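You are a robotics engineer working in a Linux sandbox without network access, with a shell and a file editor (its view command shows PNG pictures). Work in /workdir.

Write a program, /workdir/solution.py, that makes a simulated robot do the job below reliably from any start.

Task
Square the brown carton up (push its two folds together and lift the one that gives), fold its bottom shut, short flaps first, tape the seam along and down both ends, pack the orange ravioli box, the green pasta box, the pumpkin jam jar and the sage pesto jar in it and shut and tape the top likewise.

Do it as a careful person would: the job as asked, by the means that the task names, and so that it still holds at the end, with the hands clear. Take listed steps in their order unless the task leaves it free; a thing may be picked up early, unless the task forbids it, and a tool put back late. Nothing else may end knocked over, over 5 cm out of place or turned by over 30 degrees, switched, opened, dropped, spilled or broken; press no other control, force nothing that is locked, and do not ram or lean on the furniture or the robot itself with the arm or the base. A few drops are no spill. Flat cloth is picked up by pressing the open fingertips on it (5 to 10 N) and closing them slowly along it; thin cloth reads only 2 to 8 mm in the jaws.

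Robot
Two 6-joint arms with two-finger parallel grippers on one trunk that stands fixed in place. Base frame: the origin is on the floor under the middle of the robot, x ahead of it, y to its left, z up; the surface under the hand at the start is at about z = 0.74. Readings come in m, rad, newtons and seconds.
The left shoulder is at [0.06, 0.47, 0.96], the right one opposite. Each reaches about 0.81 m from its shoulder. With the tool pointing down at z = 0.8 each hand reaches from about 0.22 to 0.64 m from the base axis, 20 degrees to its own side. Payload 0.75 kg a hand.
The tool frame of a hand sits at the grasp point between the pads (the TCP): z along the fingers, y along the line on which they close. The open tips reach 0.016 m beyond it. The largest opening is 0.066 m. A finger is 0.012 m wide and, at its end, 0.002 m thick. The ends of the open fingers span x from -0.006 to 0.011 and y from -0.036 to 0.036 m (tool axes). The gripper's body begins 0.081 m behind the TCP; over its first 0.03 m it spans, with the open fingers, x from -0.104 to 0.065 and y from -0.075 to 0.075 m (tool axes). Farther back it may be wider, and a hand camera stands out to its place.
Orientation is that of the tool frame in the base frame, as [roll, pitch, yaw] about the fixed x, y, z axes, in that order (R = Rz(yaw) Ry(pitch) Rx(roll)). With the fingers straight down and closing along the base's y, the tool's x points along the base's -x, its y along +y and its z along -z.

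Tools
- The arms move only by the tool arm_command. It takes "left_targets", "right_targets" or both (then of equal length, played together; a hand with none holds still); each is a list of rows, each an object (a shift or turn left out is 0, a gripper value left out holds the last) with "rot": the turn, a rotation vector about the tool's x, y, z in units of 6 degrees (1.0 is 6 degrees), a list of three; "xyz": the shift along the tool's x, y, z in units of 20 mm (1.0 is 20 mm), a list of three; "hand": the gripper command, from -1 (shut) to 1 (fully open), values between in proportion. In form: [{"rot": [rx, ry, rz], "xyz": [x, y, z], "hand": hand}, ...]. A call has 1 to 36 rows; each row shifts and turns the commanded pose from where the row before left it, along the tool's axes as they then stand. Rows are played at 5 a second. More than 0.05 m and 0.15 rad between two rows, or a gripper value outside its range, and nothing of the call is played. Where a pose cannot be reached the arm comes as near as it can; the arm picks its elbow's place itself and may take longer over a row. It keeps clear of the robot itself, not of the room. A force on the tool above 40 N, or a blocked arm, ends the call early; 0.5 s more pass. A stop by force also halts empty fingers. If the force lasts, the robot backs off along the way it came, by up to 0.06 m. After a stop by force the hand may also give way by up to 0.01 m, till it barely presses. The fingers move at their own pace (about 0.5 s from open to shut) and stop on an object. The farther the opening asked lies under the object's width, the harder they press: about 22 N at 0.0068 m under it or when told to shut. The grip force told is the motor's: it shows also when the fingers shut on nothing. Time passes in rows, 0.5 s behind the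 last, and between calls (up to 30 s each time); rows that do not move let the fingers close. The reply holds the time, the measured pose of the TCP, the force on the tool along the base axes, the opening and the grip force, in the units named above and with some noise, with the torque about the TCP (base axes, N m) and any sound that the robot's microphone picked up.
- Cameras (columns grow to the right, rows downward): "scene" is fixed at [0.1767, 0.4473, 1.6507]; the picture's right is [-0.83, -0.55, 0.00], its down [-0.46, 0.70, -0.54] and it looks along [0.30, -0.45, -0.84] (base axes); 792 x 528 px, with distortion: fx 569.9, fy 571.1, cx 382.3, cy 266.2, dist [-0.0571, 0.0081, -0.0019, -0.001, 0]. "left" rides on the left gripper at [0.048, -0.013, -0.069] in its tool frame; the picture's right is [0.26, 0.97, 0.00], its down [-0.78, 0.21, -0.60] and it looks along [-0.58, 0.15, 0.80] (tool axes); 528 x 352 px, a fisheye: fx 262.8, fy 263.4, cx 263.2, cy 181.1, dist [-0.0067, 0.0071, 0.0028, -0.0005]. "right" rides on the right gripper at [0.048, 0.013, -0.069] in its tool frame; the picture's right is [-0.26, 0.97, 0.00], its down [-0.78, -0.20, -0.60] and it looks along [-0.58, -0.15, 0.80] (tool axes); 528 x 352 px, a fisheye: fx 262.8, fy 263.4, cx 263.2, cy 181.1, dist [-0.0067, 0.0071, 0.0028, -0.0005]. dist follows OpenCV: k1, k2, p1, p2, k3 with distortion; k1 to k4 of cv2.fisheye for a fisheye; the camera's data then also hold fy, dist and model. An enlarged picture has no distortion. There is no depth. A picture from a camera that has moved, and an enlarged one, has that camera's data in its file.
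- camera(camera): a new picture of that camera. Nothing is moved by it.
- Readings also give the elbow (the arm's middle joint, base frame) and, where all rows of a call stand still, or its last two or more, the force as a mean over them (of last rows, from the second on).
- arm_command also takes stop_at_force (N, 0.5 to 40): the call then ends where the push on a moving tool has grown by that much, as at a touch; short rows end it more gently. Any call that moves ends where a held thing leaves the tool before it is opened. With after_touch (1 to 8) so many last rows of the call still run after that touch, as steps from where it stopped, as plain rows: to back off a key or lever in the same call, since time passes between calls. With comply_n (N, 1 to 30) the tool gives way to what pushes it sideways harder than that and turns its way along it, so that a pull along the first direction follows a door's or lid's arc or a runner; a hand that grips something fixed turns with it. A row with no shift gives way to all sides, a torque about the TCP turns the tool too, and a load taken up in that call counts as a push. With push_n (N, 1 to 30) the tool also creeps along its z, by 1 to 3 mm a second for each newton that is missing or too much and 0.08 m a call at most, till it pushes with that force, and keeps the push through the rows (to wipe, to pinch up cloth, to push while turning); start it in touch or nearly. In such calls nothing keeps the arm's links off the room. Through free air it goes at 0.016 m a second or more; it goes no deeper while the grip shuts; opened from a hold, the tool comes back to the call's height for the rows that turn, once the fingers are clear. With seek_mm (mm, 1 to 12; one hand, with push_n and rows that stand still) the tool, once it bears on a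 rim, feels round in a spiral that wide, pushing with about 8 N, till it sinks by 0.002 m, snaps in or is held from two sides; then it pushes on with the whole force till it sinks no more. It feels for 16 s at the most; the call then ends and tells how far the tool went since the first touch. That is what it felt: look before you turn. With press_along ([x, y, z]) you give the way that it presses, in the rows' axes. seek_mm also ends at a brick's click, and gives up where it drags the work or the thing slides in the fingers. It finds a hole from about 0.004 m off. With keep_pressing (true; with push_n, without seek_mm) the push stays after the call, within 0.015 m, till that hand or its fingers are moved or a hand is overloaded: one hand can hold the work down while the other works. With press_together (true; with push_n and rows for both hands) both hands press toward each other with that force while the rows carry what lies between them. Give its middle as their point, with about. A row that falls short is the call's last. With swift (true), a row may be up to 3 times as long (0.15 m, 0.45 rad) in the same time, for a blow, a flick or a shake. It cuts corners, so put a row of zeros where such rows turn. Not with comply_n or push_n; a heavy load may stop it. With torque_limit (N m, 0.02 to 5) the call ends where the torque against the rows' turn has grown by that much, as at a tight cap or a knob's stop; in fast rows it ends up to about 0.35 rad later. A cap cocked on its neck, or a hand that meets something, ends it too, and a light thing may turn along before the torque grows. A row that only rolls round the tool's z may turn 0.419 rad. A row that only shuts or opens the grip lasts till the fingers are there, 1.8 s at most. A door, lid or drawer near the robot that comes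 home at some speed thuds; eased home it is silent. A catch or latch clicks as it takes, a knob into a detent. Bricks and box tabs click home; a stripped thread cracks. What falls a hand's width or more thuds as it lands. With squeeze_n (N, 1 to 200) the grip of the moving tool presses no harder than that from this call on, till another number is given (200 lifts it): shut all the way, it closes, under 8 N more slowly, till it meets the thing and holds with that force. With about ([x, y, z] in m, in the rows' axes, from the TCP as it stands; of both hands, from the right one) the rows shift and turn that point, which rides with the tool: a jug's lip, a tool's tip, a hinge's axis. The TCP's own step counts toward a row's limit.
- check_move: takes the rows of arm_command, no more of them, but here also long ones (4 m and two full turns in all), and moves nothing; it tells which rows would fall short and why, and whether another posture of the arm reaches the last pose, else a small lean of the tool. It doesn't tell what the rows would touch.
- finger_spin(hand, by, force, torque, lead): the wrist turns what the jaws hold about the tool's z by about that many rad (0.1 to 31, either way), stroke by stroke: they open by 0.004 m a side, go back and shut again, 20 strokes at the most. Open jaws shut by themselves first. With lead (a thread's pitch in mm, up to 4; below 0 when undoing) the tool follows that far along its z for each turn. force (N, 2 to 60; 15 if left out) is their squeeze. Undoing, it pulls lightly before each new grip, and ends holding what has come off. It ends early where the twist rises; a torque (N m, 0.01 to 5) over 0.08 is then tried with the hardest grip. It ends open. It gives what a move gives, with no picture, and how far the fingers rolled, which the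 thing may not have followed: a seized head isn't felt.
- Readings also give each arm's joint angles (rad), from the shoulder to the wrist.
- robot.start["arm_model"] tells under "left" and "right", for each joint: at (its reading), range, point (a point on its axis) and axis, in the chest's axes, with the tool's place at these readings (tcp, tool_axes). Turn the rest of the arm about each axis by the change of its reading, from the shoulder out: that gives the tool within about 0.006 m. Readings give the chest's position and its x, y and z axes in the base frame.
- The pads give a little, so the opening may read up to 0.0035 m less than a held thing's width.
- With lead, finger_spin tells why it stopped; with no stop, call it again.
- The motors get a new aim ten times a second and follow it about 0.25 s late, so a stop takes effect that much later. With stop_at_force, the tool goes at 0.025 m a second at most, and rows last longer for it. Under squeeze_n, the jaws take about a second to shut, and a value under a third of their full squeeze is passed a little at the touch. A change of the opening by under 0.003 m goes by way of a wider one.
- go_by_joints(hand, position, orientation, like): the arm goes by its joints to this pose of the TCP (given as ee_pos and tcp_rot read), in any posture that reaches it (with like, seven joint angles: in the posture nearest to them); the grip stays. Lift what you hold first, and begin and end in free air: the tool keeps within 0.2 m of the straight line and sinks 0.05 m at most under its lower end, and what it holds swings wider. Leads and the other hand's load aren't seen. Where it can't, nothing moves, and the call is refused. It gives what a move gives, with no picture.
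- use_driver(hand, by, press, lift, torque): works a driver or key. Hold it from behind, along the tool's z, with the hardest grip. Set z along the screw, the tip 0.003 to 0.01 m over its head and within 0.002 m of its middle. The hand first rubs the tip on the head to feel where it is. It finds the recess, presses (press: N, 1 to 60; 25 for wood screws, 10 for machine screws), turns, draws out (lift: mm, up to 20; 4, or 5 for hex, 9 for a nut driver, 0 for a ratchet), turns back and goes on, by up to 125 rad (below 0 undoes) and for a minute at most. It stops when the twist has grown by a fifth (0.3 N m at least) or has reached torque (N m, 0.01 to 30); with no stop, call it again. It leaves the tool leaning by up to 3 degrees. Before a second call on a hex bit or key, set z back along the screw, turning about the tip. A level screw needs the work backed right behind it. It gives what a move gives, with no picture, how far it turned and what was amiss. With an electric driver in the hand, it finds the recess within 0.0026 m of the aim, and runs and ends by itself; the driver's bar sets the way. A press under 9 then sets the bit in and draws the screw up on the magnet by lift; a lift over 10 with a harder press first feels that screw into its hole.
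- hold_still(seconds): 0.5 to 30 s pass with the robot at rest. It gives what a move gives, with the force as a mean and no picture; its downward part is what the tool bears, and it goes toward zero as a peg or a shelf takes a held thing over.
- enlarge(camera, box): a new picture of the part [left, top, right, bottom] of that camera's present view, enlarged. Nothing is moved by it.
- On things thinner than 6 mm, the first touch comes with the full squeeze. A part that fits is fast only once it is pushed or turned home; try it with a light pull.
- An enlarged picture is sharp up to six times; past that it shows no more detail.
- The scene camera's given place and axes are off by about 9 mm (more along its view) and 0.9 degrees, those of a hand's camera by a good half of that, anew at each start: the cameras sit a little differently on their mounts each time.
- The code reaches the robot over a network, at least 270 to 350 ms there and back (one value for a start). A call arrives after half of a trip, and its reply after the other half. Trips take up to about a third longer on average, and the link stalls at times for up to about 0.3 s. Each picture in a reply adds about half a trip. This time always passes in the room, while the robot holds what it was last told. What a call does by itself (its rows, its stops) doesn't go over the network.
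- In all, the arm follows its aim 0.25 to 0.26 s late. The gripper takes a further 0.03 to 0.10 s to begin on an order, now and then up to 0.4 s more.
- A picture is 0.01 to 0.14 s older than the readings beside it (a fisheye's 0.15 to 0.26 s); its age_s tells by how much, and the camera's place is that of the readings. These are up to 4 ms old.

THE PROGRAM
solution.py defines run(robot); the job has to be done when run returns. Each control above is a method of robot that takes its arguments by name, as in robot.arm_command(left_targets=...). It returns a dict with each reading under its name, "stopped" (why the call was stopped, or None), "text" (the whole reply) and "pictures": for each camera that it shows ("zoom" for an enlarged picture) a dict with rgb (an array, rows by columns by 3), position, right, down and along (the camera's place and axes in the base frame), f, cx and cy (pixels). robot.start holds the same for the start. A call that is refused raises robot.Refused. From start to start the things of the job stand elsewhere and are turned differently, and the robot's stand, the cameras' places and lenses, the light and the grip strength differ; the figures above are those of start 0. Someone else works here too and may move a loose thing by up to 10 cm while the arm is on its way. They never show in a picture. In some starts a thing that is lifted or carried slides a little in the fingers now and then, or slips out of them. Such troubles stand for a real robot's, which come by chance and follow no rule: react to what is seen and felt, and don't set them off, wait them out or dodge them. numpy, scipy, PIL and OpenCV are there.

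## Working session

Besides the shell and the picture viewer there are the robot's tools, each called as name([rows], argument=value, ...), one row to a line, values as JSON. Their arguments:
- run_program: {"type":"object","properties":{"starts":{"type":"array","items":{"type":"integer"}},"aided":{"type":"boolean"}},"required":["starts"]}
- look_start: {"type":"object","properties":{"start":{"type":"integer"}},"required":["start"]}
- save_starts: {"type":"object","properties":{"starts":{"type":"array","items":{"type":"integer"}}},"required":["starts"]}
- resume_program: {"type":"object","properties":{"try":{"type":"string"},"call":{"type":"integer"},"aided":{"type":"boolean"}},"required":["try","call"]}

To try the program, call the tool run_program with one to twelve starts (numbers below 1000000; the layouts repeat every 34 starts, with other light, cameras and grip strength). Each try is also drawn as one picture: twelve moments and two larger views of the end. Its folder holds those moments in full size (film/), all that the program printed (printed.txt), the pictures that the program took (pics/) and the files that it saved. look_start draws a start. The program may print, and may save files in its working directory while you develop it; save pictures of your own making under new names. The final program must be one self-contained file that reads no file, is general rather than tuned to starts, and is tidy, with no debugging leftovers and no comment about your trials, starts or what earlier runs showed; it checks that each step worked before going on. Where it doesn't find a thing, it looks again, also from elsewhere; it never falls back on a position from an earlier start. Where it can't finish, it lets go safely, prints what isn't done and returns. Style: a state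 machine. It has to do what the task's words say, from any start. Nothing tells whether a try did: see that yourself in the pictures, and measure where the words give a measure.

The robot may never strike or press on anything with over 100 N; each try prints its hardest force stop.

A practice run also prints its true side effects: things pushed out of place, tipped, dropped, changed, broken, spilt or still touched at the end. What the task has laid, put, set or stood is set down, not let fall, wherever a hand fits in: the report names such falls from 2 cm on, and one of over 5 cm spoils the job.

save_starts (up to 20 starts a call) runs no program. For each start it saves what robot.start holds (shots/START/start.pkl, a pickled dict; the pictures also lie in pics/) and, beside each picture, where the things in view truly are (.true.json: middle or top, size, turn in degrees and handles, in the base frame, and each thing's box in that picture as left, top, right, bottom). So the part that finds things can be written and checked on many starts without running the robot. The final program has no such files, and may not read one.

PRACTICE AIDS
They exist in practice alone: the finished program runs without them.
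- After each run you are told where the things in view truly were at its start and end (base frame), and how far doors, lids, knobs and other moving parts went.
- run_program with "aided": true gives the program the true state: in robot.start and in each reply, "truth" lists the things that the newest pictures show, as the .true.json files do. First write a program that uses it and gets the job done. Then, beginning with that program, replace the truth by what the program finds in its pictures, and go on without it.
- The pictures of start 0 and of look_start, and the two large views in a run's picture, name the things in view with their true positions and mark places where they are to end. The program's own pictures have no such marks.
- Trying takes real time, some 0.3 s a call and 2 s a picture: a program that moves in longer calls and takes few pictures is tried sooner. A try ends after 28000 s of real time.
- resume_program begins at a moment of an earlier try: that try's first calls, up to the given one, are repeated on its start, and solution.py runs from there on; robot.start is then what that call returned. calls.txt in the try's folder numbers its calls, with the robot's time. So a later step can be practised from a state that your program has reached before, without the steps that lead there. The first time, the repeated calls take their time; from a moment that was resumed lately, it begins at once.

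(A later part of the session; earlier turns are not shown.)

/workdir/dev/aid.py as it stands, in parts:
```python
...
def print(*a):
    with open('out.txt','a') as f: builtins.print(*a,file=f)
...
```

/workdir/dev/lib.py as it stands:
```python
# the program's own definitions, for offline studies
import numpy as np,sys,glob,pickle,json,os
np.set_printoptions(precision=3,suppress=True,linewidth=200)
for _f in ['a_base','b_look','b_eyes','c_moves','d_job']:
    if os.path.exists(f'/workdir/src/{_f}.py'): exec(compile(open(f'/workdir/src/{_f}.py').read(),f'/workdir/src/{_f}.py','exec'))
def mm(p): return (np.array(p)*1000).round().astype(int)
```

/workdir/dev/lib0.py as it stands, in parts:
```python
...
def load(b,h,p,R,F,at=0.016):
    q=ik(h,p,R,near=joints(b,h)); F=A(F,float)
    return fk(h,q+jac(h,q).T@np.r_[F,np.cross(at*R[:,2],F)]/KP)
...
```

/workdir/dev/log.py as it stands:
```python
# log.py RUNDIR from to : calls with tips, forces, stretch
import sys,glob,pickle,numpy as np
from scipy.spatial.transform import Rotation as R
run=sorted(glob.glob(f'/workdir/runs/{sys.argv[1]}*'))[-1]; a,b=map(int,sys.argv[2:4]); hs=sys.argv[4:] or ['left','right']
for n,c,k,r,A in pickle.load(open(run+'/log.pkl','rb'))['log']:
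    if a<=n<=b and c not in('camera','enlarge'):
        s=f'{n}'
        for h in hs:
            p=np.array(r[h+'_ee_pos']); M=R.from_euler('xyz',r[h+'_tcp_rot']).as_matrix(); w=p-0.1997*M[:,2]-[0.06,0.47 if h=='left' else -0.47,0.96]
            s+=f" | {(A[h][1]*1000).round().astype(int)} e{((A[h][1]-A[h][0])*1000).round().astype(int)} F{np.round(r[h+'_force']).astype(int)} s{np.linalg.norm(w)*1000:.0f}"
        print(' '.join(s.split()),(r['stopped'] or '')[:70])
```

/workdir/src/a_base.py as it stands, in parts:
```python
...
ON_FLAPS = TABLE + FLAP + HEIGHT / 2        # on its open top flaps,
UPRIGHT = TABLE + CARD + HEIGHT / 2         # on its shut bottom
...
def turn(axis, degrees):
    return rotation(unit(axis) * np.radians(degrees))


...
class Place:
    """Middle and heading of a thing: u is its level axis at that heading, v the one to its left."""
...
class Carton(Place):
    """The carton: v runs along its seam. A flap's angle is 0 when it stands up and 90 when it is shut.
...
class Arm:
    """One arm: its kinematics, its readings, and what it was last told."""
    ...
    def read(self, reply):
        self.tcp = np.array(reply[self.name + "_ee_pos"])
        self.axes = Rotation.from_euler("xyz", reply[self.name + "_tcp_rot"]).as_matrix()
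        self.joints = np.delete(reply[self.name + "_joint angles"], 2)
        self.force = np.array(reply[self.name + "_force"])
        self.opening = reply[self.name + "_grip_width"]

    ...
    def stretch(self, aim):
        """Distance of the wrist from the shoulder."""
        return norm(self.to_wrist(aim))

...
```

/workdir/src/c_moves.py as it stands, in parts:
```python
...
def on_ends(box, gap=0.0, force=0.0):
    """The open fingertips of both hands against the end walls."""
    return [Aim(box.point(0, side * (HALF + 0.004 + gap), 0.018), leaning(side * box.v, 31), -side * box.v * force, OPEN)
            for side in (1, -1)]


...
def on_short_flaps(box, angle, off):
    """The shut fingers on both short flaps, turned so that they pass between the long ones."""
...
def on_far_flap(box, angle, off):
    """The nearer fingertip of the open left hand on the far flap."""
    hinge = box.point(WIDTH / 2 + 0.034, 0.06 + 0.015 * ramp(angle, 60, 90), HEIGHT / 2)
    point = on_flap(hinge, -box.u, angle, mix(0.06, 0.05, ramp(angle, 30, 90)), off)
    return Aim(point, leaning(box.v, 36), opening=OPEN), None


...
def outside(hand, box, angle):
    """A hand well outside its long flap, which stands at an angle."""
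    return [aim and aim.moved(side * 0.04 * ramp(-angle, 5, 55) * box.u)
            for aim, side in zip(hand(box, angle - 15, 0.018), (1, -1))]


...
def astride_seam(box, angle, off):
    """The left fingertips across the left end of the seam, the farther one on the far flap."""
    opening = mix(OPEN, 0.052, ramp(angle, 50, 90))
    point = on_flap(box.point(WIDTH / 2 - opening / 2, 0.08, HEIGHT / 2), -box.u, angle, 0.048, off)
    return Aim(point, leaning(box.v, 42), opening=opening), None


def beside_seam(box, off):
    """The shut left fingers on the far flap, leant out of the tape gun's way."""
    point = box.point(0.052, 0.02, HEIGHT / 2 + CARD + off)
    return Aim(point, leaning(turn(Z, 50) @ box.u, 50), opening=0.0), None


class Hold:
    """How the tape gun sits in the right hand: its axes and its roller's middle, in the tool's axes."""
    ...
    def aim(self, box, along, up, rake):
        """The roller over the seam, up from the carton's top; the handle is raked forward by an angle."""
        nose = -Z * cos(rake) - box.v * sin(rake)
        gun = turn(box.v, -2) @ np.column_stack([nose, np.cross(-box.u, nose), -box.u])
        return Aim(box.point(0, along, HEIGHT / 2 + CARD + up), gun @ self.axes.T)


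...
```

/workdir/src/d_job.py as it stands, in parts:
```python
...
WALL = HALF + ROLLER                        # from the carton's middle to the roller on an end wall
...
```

```bash
cd /workdir; for s in 9 3 23; do ./o 055_start$s "stand_up done" 22 150; done; ./o 055_start14 "stand_up done" 12 150; python3 dev/log.py 055_start9 112 128 | head -14
```

```text
--- runs/055_start9
== stand_up done [79] 219s bbf=3 btf=3 lw=79 | [385 -160 875] 12 t92
 carton [384 -164 866] 13 off [-1 -4] -2 79 [0 1 0 0]
[88] pinched 3 lw=80 | [386 -162 867] 11 t90
[91] pushed lw=105 | [394 -194 867] 11 t89
[93] left off lw=104 | [394 -192 868] 11 t89
== true_up done [94] 241s lw=104 | [394 -192 868] 11 t89
 carton [398 -192 866] 12 off [12 -14] -1 100 [0 0 0 0]
== true_up done [99] 245s lw=100 | [398 -192 866] 12 t90
 carton [398 -192 866] 12 off [0 0] 0 100 [0 0 0 0]
[107] pinched 2 lw=91 | [405 -204 867] 10 t90
[110] down | [398 -134 866] 46 t90
 carton [398 -134 866] 46 off [13 -5] -2 90 [0 0 0 0]
== line_up done [116] 268s | [398 -134 866] 46 t90
[121] squared lbf=29 lw=87 | [361 -97 866] 47 t90
[125] bent btf=2 lbf=45 lw=88 rbf=-3 | [349 -87 866] 45 t90
== fold_short_flaps done [127] 297s btf=2 lbf=45 lw=88 rbf=-3 | [349 -87 866] 45 t90
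 carton [354 -93 866] 47 off [-45 42] 1 87 [0 0 29 -1]
== fold_long_flaps done [132] 302s lbf=29 lw=87 | [354 -93 866] 47 t90
[139] squared lbf=29 lw=86 rbf=2 | [319 -61 866] 50 t90
[143] bent btf=3 lbf=35 lw=87 rbf=5 | [312 -58 867] 47 t89
== fold_short_flaps done [145] 334s btf=3 lbf=35 lw=87 rbf=5 | [312 -58 867] 47 t89
 carton [320 -53 866] 50 off [-33 40] 3 85 [-1 0 25 0]
--- runs/055_start3
== stand_up done [92] 240s bbf=5 btf=5 lw=74 | [390 -159 876] 15 t93
 carton [386 -165 866] 18 off [1 -5] 3 74 [0 1 0 0]
[102] pinched 3 lw=74 | [386 -165 867] 17 t90
[105] pushed lw=103 | [398 -200 868] 18 t89
[107] left off lw=99 | [396 -196 869] 18 t88
== true_up done [108] 264s lw=99 | [396 -196 869] 18 t88
 carton [398 -194 866] 19 off [9 -9] 1 97 [0 -1 0 0]
== true_up done [113] 269s lw=97 | [398 -194 866] 19 t90
 carton [398 -194 866] 19 off [0 0] 0 97 [0 -1 0 0]
[121] pinched 2 lw=96 | [401 -193 867] 19 t90
[124] down lw=91 | [390 -131 868] 49 t91
 carton [389 -133 866] 49 off [4 -3] 1 91 [-1 -1 0 0]
== line_up done [130] 292s lw=91 | [389 -133 866] 49 t90
[137] squared lbf=27 | [351 -101 866] 49 t90
[141] bent lbf=51 lw=91 | [330 -84 866] 50 t90
== fold_short_flaps done [143] 323s lbf=51 lw=91 | [330 -84 866] 50 t90
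 carton [342 -96 866] 51 off [-46 38] 2 90 [-1 -1 28 1]
== fold_long_flaps done [148] 329s lbf=28 | [342 -96 866] 51 t90
[153] squared lbf=54 rbf=2 | [308 -68 866] 52 t90
[157] bent lbf=93 lw=92 rbf=3 | [306 -56 866] 54 t90
== fold_short_flaps done [159] 358s lbf=93 lw=92 rbf=3 | [306 -56 866] 54 t90
 carton [314 -56 866] 54 off [-29 40] 3 89 [-1 1 55 1]
--- runs/055_start23
== stand_up done [73] 214s bbf=-3 fbf=-5 lw=82 | [376 -145 872] 12 t90
 carton [374 -144 866] 12 off [-11 16] -3 82 [-5 -1 0 0]
[83] pinched 2 bbf=-2 fbf=-5 lw=83 | [372 -142 867] 9 t90
[86] pushed bbf=-2 fbf=-5 lw=106 | [380 -171 867] 10 t90
[88] left off bbf=-2 fbf=-5 lw=91 | [374 -152 867] 9 t90
== true_up done [89] 237s bbf=-2 fbf=-5 lw=91 | [374 -152 867] 9 t90
 carton [374 -152 866] 9 off [-1 2] -3 91 [-5 -1 0 0]
== true_up done [94] 242s fbf=-5 lw=91 | [374 -152 866] 9 t90
 carton [374 -152 866] 9 off [0 0] 0 91 [-5 -1 0 0]
[102] pinched 2 lw=91 | [375 -154 867] 7 t90
[105] down fbf=2 lw=81 | [392 -141 869] 44 t90
 carton [392 -140 866] 44 off [7 -10] -4 81 [-3 -1 0 0]
== line_up done [111] 264s fbf=-3 lw=81 | [392 -140 866] 44 t90
[116] squared fbf=-3 lbf=3 lw=36 rbf=3 | [385 -150 866] 88 t90
[120] bent btf=3 fbf=-3 lbf=5 lw=38 | [389 -149 866] -268 t90
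== fold_short_flaps done [122] 293s btf=3 fbf=-3 lbf=5 lw=38 | [389 -149 866] -268 t90
 carton [434 -178 866] -261 off [42 -38] -305 61 [-2 0 1 1]
== fold_long_flaps done [127] 298s fbf=-2 lw=61 | [434 -178 866] -261 t90
[132] squared bbf=-6 fbf=-9 lbf=44 lw=77 rbf=36 | [418 -180 866] -261 t90
 ! 135 [] row 2 (right hand):  57 N (the reading
[136] jam bbf=-7 fbf=-5 lbf=60 lw=84 rbf=66 | [428 -179 866] -261 t90
TROUBLE short flaps jam
--- runs/055_start14
== stand_up done [67] 204s bbf=-3 lw=80 | [370 -120 889] 10 t92
 carton [370 -106 866] 6 off [-15 53] -9 81 [0 -1 0 0]
[77] pinched 3 bbf=-2 lw=82 | [366 -99 871] 0 t91
[80] pushed bbf=-2 lw=108 | [370 -134 872] 1 t91
[82] left off bbf=-2 lw=90 | [367 -111 873] 0 t91
== true_up done [83] 228s bbf=-2 lw=90 | [367 -111 873] 0 t91
 carton [364 -114 866] -1 off [-6 5] -7 89 [0 -1 0 0]
== true_up done [88] 232s | [364 -114 866] -1 t90
 carton [364 -114 866] -1 off [0 0] 0 89 [0 -1 0 0]
[96] pinched 2 fbf=2 | [364 -120 866] -7 t90
[99] down fbf=3 lw=84 | [384 -136 874] 41 t90
 carton [381 -132 866] 41 off [-4 -2] -7 84 [1 -1 0 0]
112 | [ 280 0 1118] e[2 0 2] F[-2 6 -4] s544 | [ 335 -184 1028] e[ 0 2 -2] F[ 1 0 -6] s487 
113 | [ 267 42 1130] e[ 0 -2 -2] F[ 5 -13 7] s535 | [ 255 -236 1165] e[-3 -3 1] F[4 4 3] s486 
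117 | [ 300 -38 1031] e[1 1 1] F[ 1 -3 5] s523 | [ 502 -236 1031] e[ 5 -6 1] F[-17 -5 -6] s579 
118 | [299 -39 959] e[-1 0 3] F[ 1 -2 5] s491 | [ 497 -229 956] e[-1 1 -1] F[0 0 3] s572 
119 | [327 -68 951] e[-3 1 -3] F[-10 18 -1] s526 | [ 475 -209 950] e[ 8 -9 -4] F[21 0 2] s555 
120 | [352 -86 930] e[ 4 0 -2] F[-7 14 0] s543 | [ 445 -177 931] e[-4 6 -1] F[14 6 0] s538 
122 | [353 -89 915] e[ 2 -1 1] F[-7 15 -2] s551 | [ 444 -178 912] e[-2 2 -2] F[15 6 -1] s530 
123 | [348 -87 901] e[-1 -1 4] F[-8 15 0] s561 | [ 448 -182 897] e[0 1 1] F[14 6 0] s523 
124 | [347 -81 889] e[ 6 -1 8] F[-2 6 5] s570 | [ 457 -186 892] e[ 1 3 11] F[10 5 4] s517 
126 | [347 -81 888] e[ 5 -1 7] F[0 1 6] s570 | [ 456 -186 892] e[ 1 3 11] F[4 2 3] s517 
127 | [348 -87 918] e[ -3 2 -17] F[ 8 -19 1] s556 | [ 445 -181 939] e[ 0 -1 4] F[-12 -5 -2] s535 
128 | [ 348 -90 1024] e[-3 -1 -6] F[ 1 -2 -2] s576 | [ 445 -182 1021] e[-1 -2 -9] F[-14 -7 -5] s569 
```

```bash
cd /workdir; cat > dev/spot.py <<'E'
exec(open('dev/lib.py').read())
R=Arm('right'); L=Arm('left'); G=Arm('right'); H=Hold(turn(Z,180)@turn(Y,47)@np.diag([-1.,1,-1]),[0.137,0.044,0.135]); G.work=H.roller
for st in(ON_FLAPS,UPRIGHT):
  for x,y,yaw in((.35,-.14,48),(.35,-.16,45),(.37,-.15,44),(.37,-.17,42),(.39,-.15,43),(.39,-.17,41),(.39,-.19,39),(.41,-.16,40),(.41,-.18,38)):
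    b=Carton(Place([x,y,0],yaw),st); s=lambda a,m:round(a.stretch(m)*1000)
    print(x,y,yaw,'gun',s(G,H.aim(b,-WALL-.02,-.048,-55)),s(G,H.aim(b,WALL+.02,-.048,68)),'short L',s(L,on_short_flaps(b,138,0)[0]),'R',s(R,on_short_flaps(b,0,0.028)[1]),'ends',s(L,on_ends(b)[0]),s(R,on_ends(b,.03)[1]),
      'far',s(L,outside(on_far_flap,b,0)[0]),s(L,outside(on_far_flap,b,-58)[0]),s(L,on_far_flap(b,90,0)[0]),'astride',s(L,astride_seam(b,25,0.04)[0]),'beside',s(L,beside_seam(b,0)[0]))
for i in range(34):
    T={}
    for f in glob.glob(f'shots/{i}/pics/*.true.json'): T.update({t['name']:t for t in json.load(open(f))['things']})
    if 'gift board' in T: print(i,mm(T['gift board']['centre'][:2]),round(T['gift board']['yaw']),end=' | ')
E
python3 dev/spot.py
```

```text
0.35 -0.14 48 gun 542 547 short L 555 R 535 ends 485 519 far 488 459 485 astride 481 beside 497
0.35 -0.16 45 gun 526 546 short L 570 R 519 ends 498 502 far 508 483 501 astride 496 beside 520
0.37 -0.15 44 gun 537 558 short L 566 R 536 ends 492 519 far 513 492 500 astride 495 beside 526
0.37 -0.17 42 gun 529 551 short L 583 R 524 ends 507 507 far 532 513 518 astride 511 beside 547
0.39 -0.15 43 gun 551 562 short L 573 R 550 ends 497 534 far 526 510 509 astride 503 beside 541
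0.39 -0.17 41 gun 542 555 short L 589 R 538 ends 513 522 far 545 531 527 astride 519 beside 562
0.39 -0.19 39 gun 534 547 short L 606 R 527 ends 528 511 far 565 552 544 astride 536 beside 582
0.41 -0.16 40 gun 552 569 short L 588 R 555 ends 510 539 far 552 542 528 astride 521 beside 570
0.41 -0.18 38 gun 544 562 short L 604 R 544 ends 526 528 far 572 563 546 astride 538 beside 590
0.35 -0.14 48 gun 538 542 short L 543 R 515 ends 474 508 far 466 443 471 astride 459 beside 488
0.35 -0.16 45 gun 522 541 short L 558 R 498 ends 487 491 far 487 468 488 astride 475 beside 511
0.37 -0.15 44 gun 534 553 short L 555 R 516 ends 481 509 far 492 478 487 astride 474 beside 518
0.37 -0.17 42 gun 525 546 short L 572 R 504 ends 497 496 far 512 500 504 astride 491 beside 539
0.39 -0.15 43 gun 547 557 short L 562 R 531 ends 487 524 far 506 496 496 astride 482 beside 533
0.39 -0.17 41 gun 538 550 short L 578 R 519 ends 502 512 far 526 518 514 astride 500 beside 554
0.39 -0.19 39 gun 530 542 short L 595 R 508 ends 518 500 far 546 540 532 astride 517 beside 575
0.41 -0.16 40 gun 549 564 short L 577 R 536 ends 500 529 far 533 529 515 astride 501 beside 562
0.41 -0.18 38 gun 540 557 short L 594 R 525 ends 516 518 far 553 551 533 astride 519 beside 583
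0 [483 239] 169 | 1 [464  90] -94 | 2 [511 203] -179 | 3 [454 281] 131 | 5 [353 254] 3 | 6 [449 209] 132 | 7 [465 237] 76 | 8 [578 178] -165 | 9 [485 228] -73 | 10 [391 145] 154 | 11 [535 160] 95 | 12 [395 224] 80 | 13 [454 265] -36 | 14 [414 270] -83 | 15 [403 293] -17 | 16 [491 208] -3 | 17 [571 197] -104 | 18 [580 236] -75 | 19 [496 105] -165 | 20 [480 147] -111 | 21 [437 187] 166 | 22 [382 201] -6 | 23 [420 129] 77 | 24 [539 130] 100 | 25 [420 191] 176 | 26 [458 145] -82 | 27 [560 146] 97 | 28 [366 166] -177 | 30 [411 208] 70 | 31 [455 180] -166 | 32 [426 155] -177 | 33 [479 175] -48 | 
```

```bash
cd /workdir; ./o 055_start19 "span" 8 170; python3 dev/log.py 055_start19 30 52 | cut -c1-150 | tail -16; grep -h "given" runs/055_*/out.txt | tr -s ' ' | cut -c1-120
```

```text
--- runs/055_start19
[47] span 18.0 [2 2 0] [-5 3 2] [-1 16 8] [3 -23 -7] lw=2 | [348 -266 746] 1 t0
[49] given 13 99 [-3 9 -0] [0 -6 -7] lw=30 | [346 -260 793] 2 t3
 ! 53 [] row 5 (right hand):  40 N (the reading
TROUBLE carton height
32 | [344 -78 775] e[-1 3 -4] F[-9 15 2] s547 | [ 352 -487 777] e[ 0 1 -2] F[-1 -1 5] s303 
33 | [346 -79 777] e[ 1 1 -2] F[-9 15 2] s550 | [ 351 -487 777] e[-1 0 -2] F[ 1 -1 3] s303 
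36 | [346 -81 757] e[ 1 -1 3] F[0 1 3] s550 | [ 353 -487 756] e[1 1 2] F[ 1 -1 5] s303 
37 | [346 -81 754] e[ 1 -1 0] F[ 2 -4 3] s549 | [ 353 -487 754] e[0 1 0] F[2 0 3] s302 
38 | [344 -80 742] e[-1 1 0] F[-3 6 8] s548 | [ 352 -488 743] e[-1 0 1] F[-2 -1 12] s302 
39 | [344 -80 742] e[-1 0 3] F[ 0 2 11] s548 | [ 352 -488 743] e[ 0 -1 1] F[-1 -1 13] s302 
40 | [344 -80 742] e[0 0 0] F[0 2 3] s549 | [ 349 -488 747] e[-2 1 -2] F[ 6 0 -7] s301 
41 | [344 -80 742] e[-1 0 0] F[0 1 1] s549 | [ 351 -489 747] e[-1 0 0] F[0 0 3] s301 
42 | [344 -80 742] e[-1 0 0] F[ 0 -1 1] s549 | [ 352 -467 746] e[ 1 -1 -1] F[ 7 -3 -6] s298 
43 | [344 -79 742] e[-1 1 0] F[0 2 3] s549 | [ 349 -456 747] e[-2 2 0] F[ 3 -6 -7] s294 
45 | [346 -78 741] e[2 2 0] F[-2 14 8] s548 | [ 346 -455 748] e[-5 3 1] F[ 3 -16 -7] s294 
46 | [346 -78 741] e[2 2 0] F[-1 16 8] s548 | [ 346 -455 749] e[-5 3 2] F[ 3 -23 -7] s294 
48 | [342 -84 742] e[-2 -4 1] F[-3 9 0] s548 | [ 344 -433 843] e[-6 9 0] F[ 0 -6 -7] s306 
50 | [343 -84 742] e[ 1 0 -1] F[-9 21 2] s551 | [ 350 -435 826] e[ 2 -5 3] F[ 1 -9 8] s299 
51 | [ 348 -104 850] e[ 6 3 -2] F[ 6 -4 0] s539 | [ 358 -385 866] e[ 11 -13 14] F[ -4 -17 16] s312 
52 | [ 346 -133 891] e[ 3 2 -3] F[-2 6 -4] s543 | [ 360 -359 877] e[13 -9 18] F[ -1 -12 17] s318 
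[42] given 24 99 [ 1. 5. -0.] [ 2. -6. -3.] lw=43 | [ 482 -170 795] 7 t0 e [ 0 -3 1] [-8 20 0]
[40] given 20 98 [ 1. 6. -1.] [-1. -6. -4.] lw=41 | [ 412 -203 794] 9 t1 e [ 1 -3 1] [-9 16 -1]
[32] given 22 104 [-2. 7. -2.] [ 1. -5. -6.] lw=40 | [387 -77 800] 16 t2 e [ 3 -3 1] [-11 19 5]
[49] given 13 99 [-3. 9. -0.] [ 0. -6. -7.] lw=30 | [ 346 -260 793] 2 t3 e [-2 -4 1] [-6 9 0]
[38] given 14 98 [-4. 9. 2.] [ 1. -4. -6.] lw=33 | [ 366 -261 794] 18 t3 e [ 1 -4 0] [-7 8 -1]
[43] given 22 99 [-7. 13. 1.] [ 2. -7. -2.] lw=42 | [ 471 -178 794] 19 t0 e [ 2 -2 1] [-11 19 1]
[29] given -1 98 [-1. 13. 6.] [ -1. -13. -4.] lw=2 | [ 406 -167 793] -5 t15 e [6 1 2] [0 2 0]
[33] given 34 99 [-8. 10. 6.] [-1. -1. -7.] lw=2 | [ 408 -165 746] -3 t0 e [ -3 -18 8] [-3 17 0]
[37] given 40 99 [-8. 9. 5.] [ 0. -1. -7.] lw=2 | [ 408 -167 746] -3 t0 e [ -3 -22 8] [-3 20 0]
[74] given 17 99 [-4. 8. 2.] [ 1. -4. -5.] lw=40 | [ 394 -154 796] 2 t1 e [-3 -4 0] [-5 15 0]
[40] given 18 98 [ 2. 4. -1.] [-0. -5. -7.] lw=35 | [ 379 -106 792] -2 t2 e [-3 -2 0] [ 0 12 -1]
[43] given 16 102 [ 0. 4. -2.] [-1. -4. -6.] lw=36 | [ 340 -161 797] 1 t3 e [-1 -2 1] [-4 13 3]
[29] given 20 100 [-1. 6. -1.] [-2. -4. -6.] lw=40 | [ 418 -131 795] -14 t1 e [-6 -3 1] [4 9 1]
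```

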